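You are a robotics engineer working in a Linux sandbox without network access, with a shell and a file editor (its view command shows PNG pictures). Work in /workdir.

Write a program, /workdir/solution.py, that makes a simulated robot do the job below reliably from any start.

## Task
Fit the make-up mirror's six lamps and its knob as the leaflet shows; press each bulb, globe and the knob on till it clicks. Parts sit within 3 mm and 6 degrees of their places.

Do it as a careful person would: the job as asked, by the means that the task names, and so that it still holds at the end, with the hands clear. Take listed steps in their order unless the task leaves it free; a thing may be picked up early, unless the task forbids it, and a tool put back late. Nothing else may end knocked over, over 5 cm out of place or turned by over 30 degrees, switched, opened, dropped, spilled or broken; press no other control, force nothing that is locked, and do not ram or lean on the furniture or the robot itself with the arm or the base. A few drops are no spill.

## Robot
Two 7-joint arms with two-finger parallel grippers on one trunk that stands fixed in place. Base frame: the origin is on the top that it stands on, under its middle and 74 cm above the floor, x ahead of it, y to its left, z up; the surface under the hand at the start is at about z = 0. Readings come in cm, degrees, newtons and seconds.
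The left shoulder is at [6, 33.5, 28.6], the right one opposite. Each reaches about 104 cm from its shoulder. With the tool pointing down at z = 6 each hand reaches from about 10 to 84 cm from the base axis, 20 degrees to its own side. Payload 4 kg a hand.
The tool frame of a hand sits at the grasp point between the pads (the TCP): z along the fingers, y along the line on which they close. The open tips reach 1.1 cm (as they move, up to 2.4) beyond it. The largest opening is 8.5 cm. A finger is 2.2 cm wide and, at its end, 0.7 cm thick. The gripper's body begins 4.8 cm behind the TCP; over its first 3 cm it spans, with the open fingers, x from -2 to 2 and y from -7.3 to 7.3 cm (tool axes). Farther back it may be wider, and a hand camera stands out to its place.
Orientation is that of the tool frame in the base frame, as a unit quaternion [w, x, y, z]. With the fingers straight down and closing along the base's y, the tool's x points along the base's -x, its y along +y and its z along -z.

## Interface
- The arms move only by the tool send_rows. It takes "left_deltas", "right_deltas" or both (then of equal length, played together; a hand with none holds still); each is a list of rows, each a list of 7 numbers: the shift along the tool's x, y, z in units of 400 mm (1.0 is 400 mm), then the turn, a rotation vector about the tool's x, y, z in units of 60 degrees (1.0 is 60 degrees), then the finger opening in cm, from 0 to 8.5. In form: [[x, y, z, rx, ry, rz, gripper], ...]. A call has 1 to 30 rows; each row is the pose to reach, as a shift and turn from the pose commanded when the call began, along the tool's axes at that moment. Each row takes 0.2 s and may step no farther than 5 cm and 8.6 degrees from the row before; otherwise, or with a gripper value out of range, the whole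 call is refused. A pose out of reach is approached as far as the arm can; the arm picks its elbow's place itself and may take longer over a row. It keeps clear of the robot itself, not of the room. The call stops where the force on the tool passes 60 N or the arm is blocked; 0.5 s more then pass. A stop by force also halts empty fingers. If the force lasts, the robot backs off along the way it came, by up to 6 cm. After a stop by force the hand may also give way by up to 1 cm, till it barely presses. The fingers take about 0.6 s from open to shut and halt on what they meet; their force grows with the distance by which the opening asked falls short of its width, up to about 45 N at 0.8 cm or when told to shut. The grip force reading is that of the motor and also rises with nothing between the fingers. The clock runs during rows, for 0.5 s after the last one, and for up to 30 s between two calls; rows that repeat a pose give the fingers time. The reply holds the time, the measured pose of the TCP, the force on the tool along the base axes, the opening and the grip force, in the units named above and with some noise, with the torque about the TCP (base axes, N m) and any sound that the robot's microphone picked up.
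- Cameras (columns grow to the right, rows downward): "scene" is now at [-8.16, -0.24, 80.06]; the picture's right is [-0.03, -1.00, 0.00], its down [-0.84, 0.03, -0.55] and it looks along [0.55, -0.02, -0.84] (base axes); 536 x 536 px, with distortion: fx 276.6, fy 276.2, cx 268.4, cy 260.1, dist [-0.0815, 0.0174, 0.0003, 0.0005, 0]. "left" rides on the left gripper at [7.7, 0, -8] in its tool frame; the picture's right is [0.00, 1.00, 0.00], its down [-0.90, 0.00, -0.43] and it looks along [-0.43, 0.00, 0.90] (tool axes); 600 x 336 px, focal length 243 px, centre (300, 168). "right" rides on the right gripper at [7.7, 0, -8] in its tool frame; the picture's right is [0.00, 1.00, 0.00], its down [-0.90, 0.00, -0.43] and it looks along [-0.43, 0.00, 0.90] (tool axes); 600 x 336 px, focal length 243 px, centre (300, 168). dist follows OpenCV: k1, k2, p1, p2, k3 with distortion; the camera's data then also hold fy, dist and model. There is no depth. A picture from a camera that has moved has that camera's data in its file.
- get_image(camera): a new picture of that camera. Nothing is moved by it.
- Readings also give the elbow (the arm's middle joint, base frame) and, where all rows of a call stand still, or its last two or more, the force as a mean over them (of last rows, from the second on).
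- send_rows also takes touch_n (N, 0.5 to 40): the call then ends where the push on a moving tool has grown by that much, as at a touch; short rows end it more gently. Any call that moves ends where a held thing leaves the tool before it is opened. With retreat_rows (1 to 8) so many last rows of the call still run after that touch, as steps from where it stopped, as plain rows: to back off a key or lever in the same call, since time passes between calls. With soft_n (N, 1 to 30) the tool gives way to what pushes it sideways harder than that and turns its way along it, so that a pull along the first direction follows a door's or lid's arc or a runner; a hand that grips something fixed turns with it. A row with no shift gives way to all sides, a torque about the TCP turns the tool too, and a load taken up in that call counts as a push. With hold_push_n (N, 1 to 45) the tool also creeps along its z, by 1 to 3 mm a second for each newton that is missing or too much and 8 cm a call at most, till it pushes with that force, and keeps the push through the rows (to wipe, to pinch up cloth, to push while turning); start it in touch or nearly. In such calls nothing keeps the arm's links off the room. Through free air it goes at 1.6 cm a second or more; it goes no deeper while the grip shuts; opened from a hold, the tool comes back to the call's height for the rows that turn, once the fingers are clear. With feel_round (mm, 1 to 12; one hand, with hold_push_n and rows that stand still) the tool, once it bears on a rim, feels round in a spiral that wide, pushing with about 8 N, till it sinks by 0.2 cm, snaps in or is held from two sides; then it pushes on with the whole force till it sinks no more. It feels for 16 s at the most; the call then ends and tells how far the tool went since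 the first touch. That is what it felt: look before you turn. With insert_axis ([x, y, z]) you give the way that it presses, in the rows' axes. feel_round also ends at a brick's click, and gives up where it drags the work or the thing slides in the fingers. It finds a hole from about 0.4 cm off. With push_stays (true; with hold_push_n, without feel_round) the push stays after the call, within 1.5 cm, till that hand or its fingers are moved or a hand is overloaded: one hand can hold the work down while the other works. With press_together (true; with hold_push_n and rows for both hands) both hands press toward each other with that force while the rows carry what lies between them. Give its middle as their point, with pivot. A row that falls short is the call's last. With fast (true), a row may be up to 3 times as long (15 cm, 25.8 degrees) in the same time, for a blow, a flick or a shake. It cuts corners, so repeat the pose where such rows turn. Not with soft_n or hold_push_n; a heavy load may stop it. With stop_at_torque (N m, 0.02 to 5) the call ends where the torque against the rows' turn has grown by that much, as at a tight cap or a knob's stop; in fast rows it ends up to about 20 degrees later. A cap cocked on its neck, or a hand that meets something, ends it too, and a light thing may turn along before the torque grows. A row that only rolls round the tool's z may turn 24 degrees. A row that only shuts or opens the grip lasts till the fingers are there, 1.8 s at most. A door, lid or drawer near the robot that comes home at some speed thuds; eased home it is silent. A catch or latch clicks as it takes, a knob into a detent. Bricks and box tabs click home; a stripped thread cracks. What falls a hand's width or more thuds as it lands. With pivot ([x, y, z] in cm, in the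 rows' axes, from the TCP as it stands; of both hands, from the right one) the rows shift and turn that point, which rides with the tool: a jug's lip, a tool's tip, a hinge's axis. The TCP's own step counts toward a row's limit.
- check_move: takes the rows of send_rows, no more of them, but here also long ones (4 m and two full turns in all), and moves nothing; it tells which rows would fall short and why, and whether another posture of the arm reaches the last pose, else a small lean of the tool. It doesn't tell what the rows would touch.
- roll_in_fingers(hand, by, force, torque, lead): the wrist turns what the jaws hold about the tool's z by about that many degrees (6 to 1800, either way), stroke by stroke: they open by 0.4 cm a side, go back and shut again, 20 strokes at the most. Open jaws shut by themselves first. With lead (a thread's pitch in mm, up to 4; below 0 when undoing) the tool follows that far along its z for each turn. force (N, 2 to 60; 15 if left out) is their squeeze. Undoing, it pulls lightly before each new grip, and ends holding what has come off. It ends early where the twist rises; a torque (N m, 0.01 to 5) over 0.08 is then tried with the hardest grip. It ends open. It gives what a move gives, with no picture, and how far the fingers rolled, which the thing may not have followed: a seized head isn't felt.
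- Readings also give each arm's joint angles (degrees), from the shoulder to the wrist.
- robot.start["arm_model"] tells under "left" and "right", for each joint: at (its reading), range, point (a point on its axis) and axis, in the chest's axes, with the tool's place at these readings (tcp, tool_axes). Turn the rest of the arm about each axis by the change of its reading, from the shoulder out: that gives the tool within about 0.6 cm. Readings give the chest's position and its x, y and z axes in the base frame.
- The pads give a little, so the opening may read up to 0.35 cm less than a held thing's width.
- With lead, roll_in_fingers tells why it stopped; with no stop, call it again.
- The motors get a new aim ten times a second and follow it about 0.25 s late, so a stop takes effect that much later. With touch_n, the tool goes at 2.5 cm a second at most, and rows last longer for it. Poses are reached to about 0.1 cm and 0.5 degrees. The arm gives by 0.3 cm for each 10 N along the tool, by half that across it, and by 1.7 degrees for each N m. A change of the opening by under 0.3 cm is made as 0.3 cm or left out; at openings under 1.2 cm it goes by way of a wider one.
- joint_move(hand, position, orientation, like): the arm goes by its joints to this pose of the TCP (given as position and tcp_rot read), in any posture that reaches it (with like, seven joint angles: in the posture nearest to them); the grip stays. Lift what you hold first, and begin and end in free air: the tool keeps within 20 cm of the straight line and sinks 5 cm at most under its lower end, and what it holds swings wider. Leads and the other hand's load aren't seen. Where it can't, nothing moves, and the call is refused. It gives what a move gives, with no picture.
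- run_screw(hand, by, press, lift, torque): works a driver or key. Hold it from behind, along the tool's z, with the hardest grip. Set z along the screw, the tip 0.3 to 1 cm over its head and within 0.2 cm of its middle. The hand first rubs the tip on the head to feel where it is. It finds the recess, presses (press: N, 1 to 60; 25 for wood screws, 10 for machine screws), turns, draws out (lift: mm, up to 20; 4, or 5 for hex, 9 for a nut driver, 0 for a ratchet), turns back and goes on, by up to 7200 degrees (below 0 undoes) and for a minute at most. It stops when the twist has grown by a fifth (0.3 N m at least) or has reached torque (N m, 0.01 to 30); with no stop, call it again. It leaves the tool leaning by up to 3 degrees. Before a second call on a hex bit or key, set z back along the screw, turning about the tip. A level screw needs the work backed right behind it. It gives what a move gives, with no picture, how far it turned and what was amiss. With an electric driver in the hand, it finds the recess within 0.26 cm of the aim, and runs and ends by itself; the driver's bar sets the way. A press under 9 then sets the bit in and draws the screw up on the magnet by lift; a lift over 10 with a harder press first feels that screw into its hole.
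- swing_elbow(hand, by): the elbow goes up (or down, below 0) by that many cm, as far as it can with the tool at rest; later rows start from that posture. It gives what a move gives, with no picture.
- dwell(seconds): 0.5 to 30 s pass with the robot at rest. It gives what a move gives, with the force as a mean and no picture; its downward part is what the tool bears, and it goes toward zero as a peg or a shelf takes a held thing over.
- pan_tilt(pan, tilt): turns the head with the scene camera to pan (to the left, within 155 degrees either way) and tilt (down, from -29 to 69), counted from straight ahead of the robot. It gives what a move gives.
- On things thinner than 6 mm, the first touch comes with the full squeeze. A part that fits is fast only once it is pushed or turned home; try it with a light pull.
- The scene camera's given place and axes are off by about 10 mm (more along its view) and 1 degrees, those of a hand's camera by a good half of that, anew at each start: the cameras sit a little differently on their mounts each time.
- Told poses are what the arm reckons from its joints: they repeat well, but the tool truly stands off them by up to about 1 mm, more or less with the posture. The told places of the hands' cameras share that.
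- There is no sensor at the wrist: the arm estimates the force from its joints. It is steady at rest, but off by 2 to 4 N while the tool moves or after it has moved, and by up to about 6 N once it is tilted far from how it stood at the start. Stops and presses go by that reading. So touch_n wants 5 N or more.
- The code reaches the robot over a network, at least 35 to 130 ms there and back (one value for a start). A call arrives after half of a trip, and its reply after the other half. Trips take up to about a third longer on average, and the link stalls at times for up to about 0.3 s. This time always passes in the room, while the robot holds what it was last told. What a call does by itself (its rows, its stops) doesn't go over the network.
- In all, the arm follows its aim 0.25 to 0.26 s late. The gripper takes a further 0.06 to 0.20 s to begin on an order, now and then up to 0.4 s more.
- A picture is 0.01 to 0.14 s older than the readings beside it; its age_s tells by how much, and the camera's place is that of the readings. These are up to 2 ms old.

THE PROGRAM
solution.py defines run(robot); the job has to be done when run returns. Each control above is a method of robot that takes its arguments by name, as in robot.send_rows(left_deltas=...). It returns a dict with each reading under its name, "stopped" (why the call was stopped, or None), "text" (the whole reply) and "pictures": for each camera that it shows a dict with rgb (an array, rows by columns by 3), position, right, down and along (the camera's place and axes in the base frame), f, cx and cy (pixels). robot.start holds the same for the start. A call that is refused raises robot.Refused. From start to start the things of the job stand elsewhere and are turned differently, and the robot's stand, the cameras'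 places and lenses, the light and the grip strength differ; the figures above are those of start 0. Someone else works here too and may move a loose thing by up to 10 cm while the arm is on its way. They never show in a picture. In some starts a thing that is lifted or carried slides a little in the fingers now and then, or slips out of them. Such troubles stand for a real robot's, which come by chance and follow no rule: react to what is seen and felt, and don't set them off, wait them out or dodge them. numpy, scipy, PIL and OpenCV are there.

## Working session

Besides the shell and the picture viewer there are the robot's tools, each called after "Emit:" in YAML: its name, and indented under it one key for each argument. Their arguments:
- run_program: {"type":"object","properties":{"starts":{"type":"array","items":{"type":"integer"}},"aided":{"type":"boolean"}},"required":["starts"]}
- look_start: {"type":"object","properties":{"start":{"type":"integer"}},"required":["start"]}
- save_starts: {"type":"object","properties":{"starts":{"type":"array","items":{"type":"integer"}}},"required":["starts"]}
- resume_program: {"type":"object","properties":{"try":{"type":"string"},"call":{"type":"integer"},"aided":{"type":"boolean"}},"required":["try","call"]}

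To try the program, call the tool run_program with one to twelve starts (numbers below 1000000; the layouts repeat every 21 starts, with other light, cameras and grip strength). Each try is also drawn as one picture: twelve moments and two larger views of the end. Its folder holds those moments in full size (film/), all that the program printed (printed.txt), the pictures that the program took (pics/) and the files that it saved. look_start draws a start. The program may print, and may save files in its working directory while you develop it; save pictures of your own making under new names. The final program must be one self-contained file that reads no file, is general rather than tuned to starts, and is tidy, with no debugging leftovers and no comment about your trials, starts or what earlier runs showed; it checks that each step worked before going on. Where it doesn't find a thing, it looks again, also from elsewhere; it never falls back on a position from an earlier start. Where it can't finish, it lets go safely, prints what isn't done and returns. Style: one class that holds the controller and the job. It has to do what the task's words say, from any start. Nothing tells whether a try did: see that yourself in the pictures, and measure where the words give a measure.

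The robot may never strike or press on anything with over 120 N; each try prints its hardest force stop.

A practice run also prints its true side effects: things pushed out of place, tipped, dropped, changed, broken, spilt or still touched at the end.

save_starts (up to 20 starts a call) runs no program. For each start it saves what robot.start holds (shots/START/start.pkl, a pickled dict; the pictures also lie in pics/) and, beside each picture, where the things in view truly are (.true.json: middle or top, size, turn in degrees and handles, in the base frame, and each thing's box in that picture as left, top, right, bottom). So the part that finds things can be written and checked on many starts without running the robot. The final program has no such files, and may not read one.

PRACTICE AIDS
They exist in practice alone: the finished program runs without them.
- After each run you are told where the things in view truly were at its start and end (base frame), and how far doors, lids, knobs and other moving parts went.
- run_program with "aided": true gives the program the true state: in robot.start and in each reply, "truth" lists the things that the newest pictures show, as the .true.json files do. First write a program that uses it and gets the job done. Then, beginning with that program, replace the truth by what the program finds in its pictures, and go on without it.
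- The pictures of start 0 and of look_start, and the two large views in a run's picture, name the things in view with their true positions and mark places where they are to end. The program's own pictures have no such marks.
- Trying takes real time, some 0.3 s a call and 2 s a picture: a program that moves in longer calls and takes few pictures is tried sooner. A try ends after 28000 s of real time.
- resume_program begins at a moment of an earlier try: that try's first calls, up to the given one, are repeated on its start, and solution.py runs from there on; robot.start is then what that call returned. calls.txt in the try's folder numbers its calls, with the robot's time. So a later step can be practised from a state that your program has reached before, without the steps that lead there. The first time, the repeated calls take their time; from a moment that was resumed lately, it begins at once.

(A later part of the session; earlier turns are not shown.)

```bash
cd /workdir && ls && wc -l src/*.py && cat mk.sh && sed -n 1,420p src/core.py
```

```text
ba.py
base.py
cal0.npy
cx.py
last.sh
lg.sh
m2.py
meas.py
mk.sh
mont.py
off.py
pics
runs
shots
solution.py
src
st.py
start0
v
   976 src/core.py
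   965 src/core_v1.py
    80 src/dev.py
    16 src/offl.py
   151 src/probe1.py
    34 src/rv.py
   152 src/vlab.py
  2374 total
#!/bin/bash
cd /workdir
{ cat src/core.py; echo; echo "TRACED = 'find_mirror calibrate survey sight pick set_down hand_over seat_offset line_up insert roll_in touch_top press fit recover in_hand verify regrip'.split()"; cat src/dev.py; } > solution.py
python3 -c "import ast;ast.parse(open('solution.py').read())" && echo built
"""Fits the six lamps and the knob of the make-up mirror, in the leaflet's order.

Lengths are in cm and angles in degrees. Poses are 4 x 4 matrices in the base frame. A part's
frame lies in the middle of its foot, with z along its axis and x along a bulb's blade.
"""
from itertools import product
from types import SimpleNamespace as Record

import cv2
import numpy as np
from numpy.linalg import inv, norm
from scipy import ndimage
from scipy.optimize import least_squares, linear_sum_assignment
from scipy.spatial.transform import Rotation


# ---------------------------------------------------------------- geometry

def shift(x=0.0, y=0.0, z=0.0):
    pose = np.eye(4)
    pose[:3, 3] = x, y, z
    return pose


def turn(x=0.0, y=0.0, z=0.0):
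    """The turn by a rotation vector."""
    pose = np.eye(4)
    pose[:3, :3] = Rotation.from_rotvec([x, y, z], degrees=True).as_matrix()
    return pose


def downward(x, y, z, yaw):
    """A tool pose with the fingers straight down."""
    return shift(x, y, z) @ turn(z=yaw) @ turn(y=180)


def rotation_vector(pose):
    return Rotation.from_matrix(pose[:3, :3]).as_rotvec(degrees=True)


def apply(pose, points):
    return np.asarray(points) @ pose[:3, :3].T + pose[:3, 3]


def unit(vector):
    return vector / max(norm(vector), 1e-9)


def lattice(xs, ys, zs):
    return np.array(list(product(xs, ys, zs)), float)


def rings(*levels):
    """Points of a solid of revolution, given as (height, radius) pairs."""
    angle = np.linspace(0, 2 * np.pi, 36, endpoint=False)
    return np.concatenate([np.c_[r * np.cos(angle), r * np.sin(angle), z + 0 * angle] for z, r in levels])


def solid(top, half_x=0.0, half_y=0.0, radius=0.0, dome=0.0):
    """An obstacle: a column under the pose `top`, its plan a rounded rectangle."""
    return inv(top), half_x, half_y, radius, dome


def distance(points, solids):
    """How far each point is from the nearest obstacle; below zero inside one."""
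    def corner(a, b):
        return np.hypot(np.maximum(a, 0), np.maximum(b, 0)) + np.minimum(np.maximum(a, b), 0)

    nearest = np.full(points.shape[:-1], np.inf)
    for frame, half_x, half_y, radius, dome in solids:
        local = apply(frame, points)
        beside = corner(abs(local[..., 0]) - half_x, abs(local[..., 1]) - half_y) - radius
        nearest = np.minimum(nearest, corner(beside, local[..., 2]) - dome)
    return nearest


# ---------------------------------------------------------------- the robot and the things of the job

SIDE = {'left': 1, 'right': -1}
OTHER = {'left': 'right', 'right': 'left'}
UP = np.array([0.0, 0.0, 1.0])

# holds: heights of the fingertips over the foot. entry, home: the foot's height over the table
# where the part meets its seat and where it is fitted.
KINDS = {
    'collar': Record(height=1.0, radius=2.2, holds=(0.22, 0.6), entry=5.2, home=3.2),
    'bulb': Record(height=3.9, radius=0.78, holds=(1.85,), entry=5.2, home=4.3),
    'globe': Record(height=5.45, radius=2.4, holds=(2.1,), entry=5.2, home=4.2),
    'knob': Record(height=1.8, radius=1.3, holds=(0.3, 0.7), entry=4.4, home=3.2),
}
BLADE_LENGTH, BLADE_WIDTH, BLADE_THICKNESS = 0.9, 1.2, 0.45
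FRAME_TOP, SOCKET_TOP, TRAY_FLOOR, TRAY_RIM = 3.2, 5.2, 0.5, 1.0
SOCKETS = lattice([-9, 0, 9], [13.7, -13.7], [0])
SPINDLE = np.array([11.55, 0, 0])

# What a thing looks like: convex pieces as (colour, +1 or -1 for a hole, depth of a wall, points).
GLASS = ('yellow', 1, 0, rings((1.7, 0.75), (3.6, 0.75), (3.85, 0.65), (3.95, 0.45)))
BALL = rings(*[(3.1 + 2.4 * np.sin(a), 2.4 * np.cos(a)) for a in np.radians(np.arange(-50, 90, 8))])
SHAPES = {
    'collar': [('brass', 1, 0.85, rings((0.9, 2.2), (1.05, 2.05))), ('brass', -1, 0.85, rings((0.9, 1.36)))],
    'bulb': [GLASS],
    'globe': [('white', 1, 0, BALL)],
    'knob': [('brass', 1, 1.6, rings((1.65, 1.3), (1.8, 1.15)))],
    'lying bulb': [GLASS, ('white', 1, 0, np.r_[rings((0.9, 0.8), (1.7, 0.8)),
                                                lattice([-0.5, 0.5], [-0.22, 0.22], [0])])],
    'mirror': [('pink', 1, 0, lattice([-14, 14], [-18, 18], [0, FRAME_TOP]))],
    'tray': [('tray', 1, 0, np.concatenate([rings((0.3, 0.9), (TRAY_RIM, 0.9)) + corner
                                            for corner in lattice([-14, 14], [-9.5, 9.5], [0])]))],
    'leaflet corner': [('table', -1, 0, np.r_[lattice([0, -6], [-5, 5], [0]), lattice([-6], [-5, 5], [8.2])])],
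}
# For a first guess from above: the height that shows, the radius and the width of its ring or spot.
SPOTS = {'collar': (1.0, 1.8, 0.4), 'bulb': (3.4, 0, 0.6), 'globe': (3.1, 0, 1.6), 'knob': (1.8, 0, 0.9),
         'lying bulb': (0.8, 0, 0.6)}
# The ways in which a fit may move a thing, each as a shift and a turn.
FREE = np.diag([1.0, 1, 1, 30, 30, 30])
SLIDE, SLIDE_AND_TURN = FREE[:2], FREE[[0, 1, 5]]


def fingertip(opening):
    """How far the fingertips reach beyond the TCP."""
    return float(np.interp(opening, [0, 1.6, 4.4, 6.5, 8.5], [2.38, 2.42, 2.17, 1.75, 1.06]))


def finger_pieces(opening):
    """Points on the convex pieces of both fingers, in the tool frame."""
    tip, half = fingertip(opening), opening / 2
    pad = lattice(np.linspace(-1.1, 1.1, 5), [half, half + 0.38, half + 0.75], [tip, tip - 1.8, tip - 3.6])
    joint = lattice([-1.4, 0, 1.4], [half, half + 1.5], [tip - 3.7])
    bend = lattice([-1.4, 0, 1.4], [half + 3.2], [tip - 4.5])
    knuckle = lattice([-2, 0, 2], np.linspace(half + 0.5, 6.9, 4), [-5.3])
    return [piece * [1, side, 1] for piece in (pad, np.r_[joint, bend], np.r_[bend, knuckle]) for side in (1, -1)]


def hand_points(opening):
    """Points on the fingers, the camera and the wrist, in the tool frame."""
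    wrist = rings((-8, 4), (-13, 5), (-19, 5), (-25, 5.5), (-31, 6))[::3]
    return np.concatenate(finger_pieces(opening) + [lattice([5.5, 7.7, 10], [-2, 0, 2], [-6.5]), wrist])


def part_solid(kind, pose):
    spec = KINDS[kind]
    if pose[2, 2] < 0.7:
        middle = apply(pose, UP * spec.height / 2)
        heading = np.degrees(np.arctan2(pose[1, 2], pose[0, 2]))
        return solid(shift(*middle + UP * spec.radius) @ turn(z=heading), spec.height / 2, spec.radius)
    if kind == 'globe':
        return solid(pose @ shift(z=spec.height - spec.radius), dome=spec.radius)
    return solid(pose @ shift(z=spec.height), radius=spec.radius)


def envelope(kind):
    spec = KINDS[kind]
    return BALL if kind == 'globe' else rings((0, spec.radius), (spec.height, spec.radius))


# ---------------------------------------------------------------- pictures

def colour_maps(rgb):
    """For each colour of the job a map from 0 to 1, white-balanced on the table."""
    def ramp(value, low, high):
        return np.clip((value - low) / (high - low), 0, 1)

    image = cv2.GaussianBlur(rgb.astype(np.float32), (0, 0), 0.7) + 8
    chroma, light = np.log(image[..., ::2] / image[..., 1:2]), image.max(2)
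    cast = chroma - np.float32([-0.12, -0.10])
    table = (norm(cast, axis=2) < 0.09) & (chroma.sum(2) < -0.12) & (light > 90) & (light < 240)
    if table.mean() > 0.03:
        chroma -= np.median(cast[table], axis=0)
    red, blue = chroma[..., 0], chroma[..., 1]
    green, tint, lit = -(red + blue) / 2, abs(red - blue) / 2, ramp(light, 50, 80)
    yellow = ramp(-blue, 0.22, 0.5) * ramp(red, -0.25, -0.1)
    glint = ramp(image[..., :2].min(2), 235, 255) * ramp(red, -0.06, -0.03)
    return {
        'yellow': yellow,
        'brass': np.maximum(yellow, glint),
        'white': ramp(abs(green), 0.09, 0.03) * ramp(tint, 0.14, 0.07) * lit,
        'table': ramp(green, 0.03, 0.08) * ramp(tint, 0.12, 0.06) * lit,
        'tray': np.maximum(ramp(blue, 0.1, 0.35), ramp(-red, 0.2, 0.45) * ramp(blue, -0.2, -0.1)),
        'pink': ramp(red, 0.08, 0.22) * ramp(abs(blue - 0.09), 0.2, 0.12),
    }


def project(view, points, camera=None):
    local = apply(inv(view.camera if camera is None else camera), points)
    return local[..., :2] / np.maximum(local[..., 2:], 0.5) * view.focal + view.centre


def sample(image, pixels):
    return cv2.remap(image, pixels.astype(np.float32), None, cv2.INTER_LINEAR)


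def hide(view, points):
    """Leaves what lies behind these points out of all further matching."""
    points = points[apply(inv(view.camera), points)[:, 2] > 1]
    if len(points):
        hull = cv2.convexHull(project(view, points).round().astype(np.int32))
        cv2.fillConvexPoly(view.free, hull, 0)
        cv2.polylines(view.free, [hull], True, 0, 3)


def find_slots(view):
    """The pixels of dark spots that have white all around them."""
    grey = view.rgb.min(2).astype(np.float32)
    filled = cv2.morphologyEx(grey, cv2.MORPH_CLOSE, cv2.getStructuringElement(cv2.MORPH_ELLIPSE, (17, 17)))
    labels, _ = ndimage.label(np.pad(((grey < 0.7 * filled) & (filled > 100))[4:-4, 4:-4], 4))
    slots = []
    for label, box in enumerate(ndimage.find_objects(labels), 1):
        box = tuple(slice(span.start - 4, span.stop + 4) for span in box)
        spot = labels[box] == label
        if not 8 <= spot.sum() <= 600:
            continue
        wide = ndimage.binary_dilation(spot, iterations=2)
        rim = view.rgb[box][ndimage.binary_dilation(wide) & ~wide] + 1.0
        white = np.median(rim.min(1))
        if np.percentile(rim.min(1) / rim.max(1), 25) > 0.78 and np.percentile(rim.min(1), 15) > 0.65 * white:
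            depth = (white - grey[box]) / max(white - grey[box][spot].min(), 1)
            row, column = ndimage.center_of_mass(np.clip(depth / 0.7 - 0.15, 0, 1) * wide + 1e-6)
            slots.append([column + box[1].start, row + box[0].start])
    return np.reshape(slots, (-1, 2))


def on_level(view, pixels, height):
    """The points at this height that the pixels show."""
    rays = np.c_[(pixels - view.centre) / view.focal, np.ones(len(pixels))] @ view.camera[:3, :3].T
    return view.camera[:3, 3] + rays * (height - view.camera[2, 3]) / rays[:, 2:]


def outlines(views, shape, pose):
    """Per view and piece: its map, points on the outline, their normals and the pixels per cm."""
    for view in views:
        depth, drawn = apply(inv(view.camera), pose[:3, 3])[2], []
        if depth < 4:
            continue
        for colour, sign, wall, points in shape:
            points = apply(pose, points)
            pixels = project(view, points)
            hull = cv2.convexHull(pixels.astype(np.float32), returnPoints=False)[:, 0]
            hull = np.r_[hull, hull[0]]
            edges = np.diff(pixels[hull], axis=0)
            lengths = norm(edges, axis=1) + 1e-9
            at = np.interp(np.linspace(0.01, 0.99, 40) * lengths.sum(), np.r_[0, lengths.cumsum()], range(len(hull)))
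            k = at.astype(int)
            points = points[hull[k]] + (at - k)[:, None] * (points[hull[k + 1]] - points[hull[k]])
            outward = edges[:, ::-1] * [1, -1] / lengths[:, None]
            drawn.append(Record(colour=colour, sign=sign, wall=wall, points=points, normals=sign * outward[k],
                                sides=outward, reach=(outward * pixels[hull[:-1]]).sum(1)))
        for piece in drawn:
            pixels = project(view, piece.points)
            shown = ((project(view, piece.points - piece.wall * pose[:3, 2]) - pixels) * piece.normals).sum(1) < 1
            for other in drawn:
                if other is not piece and (other.colour, other.sign) == (piece.colour, piece.sign):
                    shown &= ((pixels + piece.normals) @ other.sides.T > other.reach).any(1)
            if shown.any():
                yield view, view.maps[piece.colour], piece.points[shown], piece.normals[shown], view.focal / depth


def contrast(views, shape, pose, offsets=np.zeros((1, 3)), gap=0.25):
    """For each offset of the pose: how well the colour ends at the outline, up to 1."""
    total, seen = np.zeros(len(offsets)), np.zeros(len(offsets))
    for view, colour, points, normals, scale in outlines(views, shape, pose):
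        pixels, step = project(view, points + offsets[:, None]), normals * max(gap * scale, 1.5)
        free = sample(view.free, pixels - step) * sample(view.free, pixels + step)
        total += (free * (sample(colour, pixels - step) - sample(colour, pixels + step))).sum(1)
        seen += free.sum(1)
    return total / np.maximum(seen, 18 * min(len(views), 2))


def refine(views, shape, pose, moves, gap=0.25, steps=4):
    """Brings the outline onto the colour's edge by robust least squares, using only these moves."""
    for _ in range(steps):
        middle = apply(pose, shape[0][3].mean(0))
        slopes, misses, weights = [np.zeros((0, len(moves) + 1))], [np.zeros(0)], [np.zeros(0)]
        for view, colour, points, normals, scale in outlines(views, shape, pose):
            pixels, along = project(view, points), np.linspace(-1, 1, 13) * max(1.2 * gap * scale, 3)
            lines = pixels + along[:, None, None] * normals
            fall = np.clip(-np.diff(sample(colour, lines), axis=0), 0, 1) * sample(view.free, lines).min(0)
            misses.append((along[1:] + along[:-1]) / 2 @ fall ** 2 / ((fall ** 2).sum(0) + 1e-9))
            weights.append(np.minimum(fall.sum(0), 1) ** 2)
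            moved = points + (moves[:, None, :3] + np.cross(np.radians(moves[:, None, 3:]), points - middle)) / 100
            slopes.append(np.c_[100 * ((project(view, moved) - pixels) * normals).sum(2).T, np.ones(len(points))])
        slopes, misses, weights = map(np.concatenate, (slopes, misses, weights))
        trust = weights
        for _ in range(4):
            step = np.linalg.solve(slopes.T * trust @ slopes + 4 * np.eye(len(moves) + 1), slopes.T * trust @ misses)
            trust = weights / (1 + ((slopes @ step - misses) / (3 * gap)) ** 2)
        step = step[:-1] @ moves
        pose = shift(*middle + step[:3]) @ turn(*step[3:]) @ shift(*-middle) @ pose
    return pose, contrast(views, shape, pose, gap=gap)[0]


def locate(views, name, poses, reach, moves, gap=0.25, lifts=(0,)):
    """The best fit that starts from one of the poses, shifted within reach, and its contrast."""
    shape, steps = SHAPES[name], np.linspace(-reach, reach, 2 * int(np.ceil(reach / gap)) + 1)
    offsets = lattice(steps, steps, lifts)
    scores = [contrast(views, shape, pose, offsets, gap) - 0.02 * norm(offsets, axis=1) / reach for pose in poses]
    which, where = np.unravel_index(np.argmax(scores), np.shape(scores))
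    return refine(views, shape, shift(*offsets[where]) @ poses[which], moves, gap)


def find_spots(views, name, floor):
    """Points of a grid on the floor, a quarter of a cm apart, where such a part may stand."""
    height, radius, width = SPOTS[name]
    total = seen = 0
    for view in views:
        pixels = project(view, floor + UP * height)
        free = sample(view.free, pixels)
        total, seen = total + free * sample(view.maps[SHAPES[name][0][0]], pixels), seen + free
    span = np.hypot(*np.mgrid[-20:21, -20:21]) / 4
    middle, around = np.exp(-((span - radius) / width) ** 2), np.exp(-(span / (radius + 2.5 * width)) ** 2)
    match = cv2.filter2D(total / np.maximum(seen, 1), -1, middle / middle.sum() - 0.7 * around / around.sum())
    peaks = (match == ndimage.maximum_filter(match, 5)) & (match > 0.18)
    return floor[peaks][np.argsort(-match[peaks])[:25]]


# ---------------------------------------------------------------- the controller and the job

class MirrorFitter:
    """Drives both arms through the job. A step that goes wrong raises RuntimeError."""

    def __init__(self, robot):
        self.robot = robot
        self.reading = robot.start
        self.aim = {hand: self.tool(hand) for hand in SIDE}
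        self.opening = {hand: 8.5 for hand in SIDE}
        self.mount = {hand: np.eye(4) for hand in SIDE}
        self.held = {hand: None for hand in SIDE}
        self.clicks = 0
        self.mirror = None
        self.trays = {}
        self.leaflet = {}
        self.parts = []
        self.fitted = {kind: set() for kind in KINDS}
        self.chance = np.random.default_rng(0)

    # ------------------------------------------------------------ arms

    def tool(self, hand):
        w, x, y, z = self.reading[hand + '_tcp_rot']
        pose = shift(*self.reading[hand + '_position'])
        pose[:3, :3] = Rotation.from_quat([x, y, z, w]).as_matrix()
        return pose

    def width(self, hand):
        return self.reading[hand + '_gripper_width']

    def force(self, hand):
        return np.array(self.reading[hand + '_wrist_force'])

    def shoulder(self, hand):
        return np.add(self.robot.start['arm_model'][hand]['point'][1], self.robot.start['chest position'])

    def posture(self, hand, pose):
        """With the elbow up: the stretch from shoulder to wrist, the wrist's bend and its roll."""
        model = self.robot.start['arm_model'][hand]
        joints, axes, tool = np.array(model['point']), np.array(model['axis']), np.array(model['tool_axes'])
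        upper, fore = norm(joints[3] - joints[1]), norm(joints[5] - joints[3])
        span = pose[:3, 3] - norm(model['tcp'] - joints[5]) * pose[:3, 2] - self.shoulder(hand)
        stretch, out = norm(span), unit(span)
        along = (upper ** 2 - fore ** 2 + stretch ** 2) / (2 * stretch)
        forearm = unit(span - along * out - np.sqrt(max(upper ** 2 - along ** 2, 0)) * unit(UP - out[2] * out))
        hinge = np.cross(forearm, pose[:3, 2]) @ pose[:3, :2]
        roll = np.degrees(np.arctan2(*hinge) - np.arctan2(*tool[:2] @ axes[5])) + self.roll(hand, model['at'])
        return stretch, np.degrees(np.arccos(forearm @ pose[:3, 2])), (roll + 180) % 360 - 180

    def roll(self, hand, joint_angles):
        """The last joint's angle, counted about the tool's z."""
        model = self.robot.start['arm_model'][hand]
        return joint_angles[6] * np.sign(np.dot(model['axis'][6], model['tool_axes'][2]))

    def strain(self, hand, pose):
        """0 for an easy pose, rising toward the arm's limits, and infinite past them."""
        stretch, bend, roll = self.posture(hand, pose)
        near = np.array([(stretch - 65) / 6.5, (32 - stretch) / 6, (28 - bend) / 14, (bend - 95) / 15,
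                         (abs(roll) - 135) / 28]).clip(0)
        return np.inf if near.max() > 1 else 4 * near @ near

    def send(self, hand, poses, **options):
        """Plays one row per pose. Tells whether they all ran."""
        start, rows = self.aim[hand], []
        for pose in poses:
            delta = inv(start) @ pose
            rows.append([*map(float, np.r_[delta[:3, 3] / 40, rotation_vector(delta) / 60, self.opening[hand]])])
        self.reading = self.robot.send_rows(**{hand + '_deltas': rows}, **options)
        self.clicks += self.reading['text'].count('snap')
        self.aim[hand] = poses[-1]
        if self.reading['stopped'] and 'touch_n' in options:
            way = unit(poses[-1][:3, 3] - start[:3, 3])
            self.aim[hand] = shift(*way * (way @ (self.tool(hand) - start)[:3, 3])) @ start
        elif self.reading['stopped'] or 'feel_round' in options:
            self.aim[hand] = self.tool(hand)
        part = self.held[hand]
        if part and self.width(hand) < part.width - min(0.35, part.width / 2):
            self.held[hand] = None
            raise RuntimeError(f'the {part.kind} slipped out of the {hand} hand')
        return not self.reading['stopped']

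    def line(self, hand, start, goal, roll, step):
        """Poses on a straight way, turning the way round that the wrist's range allows."""
        tilt = np.degrees(np.arccos(np.clip(start[:3, 2] @ goal[:3, 2], -1, 1)))
        swing = tilt * unit(np.cross(start[:3, 2], goal[:3, 2]))
        twist = rotation_vector(inv(turn(*swing) @ start) @ goal)[2]
        if abs(twist) > 2:
            twist += 360 * round((self.posture(hand, goal)[2] - roll - twist) / 360)
        way = (goal - start)[:3, 3]
        count = int(np.ceil(max(norm(way) / step, np.hypot(twist, tilt) / 8, 1)))
        poses = [turn(*swing * k / count) @ start @ turn(z=twist * k / count) for k in range(1, count + 1)]
        for k, pose in enumerate(poses, 1):
            pose[:3, 3] = start[:3, 3] + way * k / count
        return poses, roll + twist

    def move(self, hand, *goals):
        """Goes through free air by way of the goals, and makes sure that the last is reached."""
        for _ in range(3):
            poses, start = [], self.aim[hand]
            roll = self.roll(hand, self.reading[hand + '_joint angles'])
            for goal in goals:
                leg, roll = self.line(hand, start, goal, roll, 4.0)
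                poses, start = poses + poses[-1:] + leg, goal
            for first in range(0, len(poses), 20):
                if not self.send(hand, poses[first:first + 20]):
```

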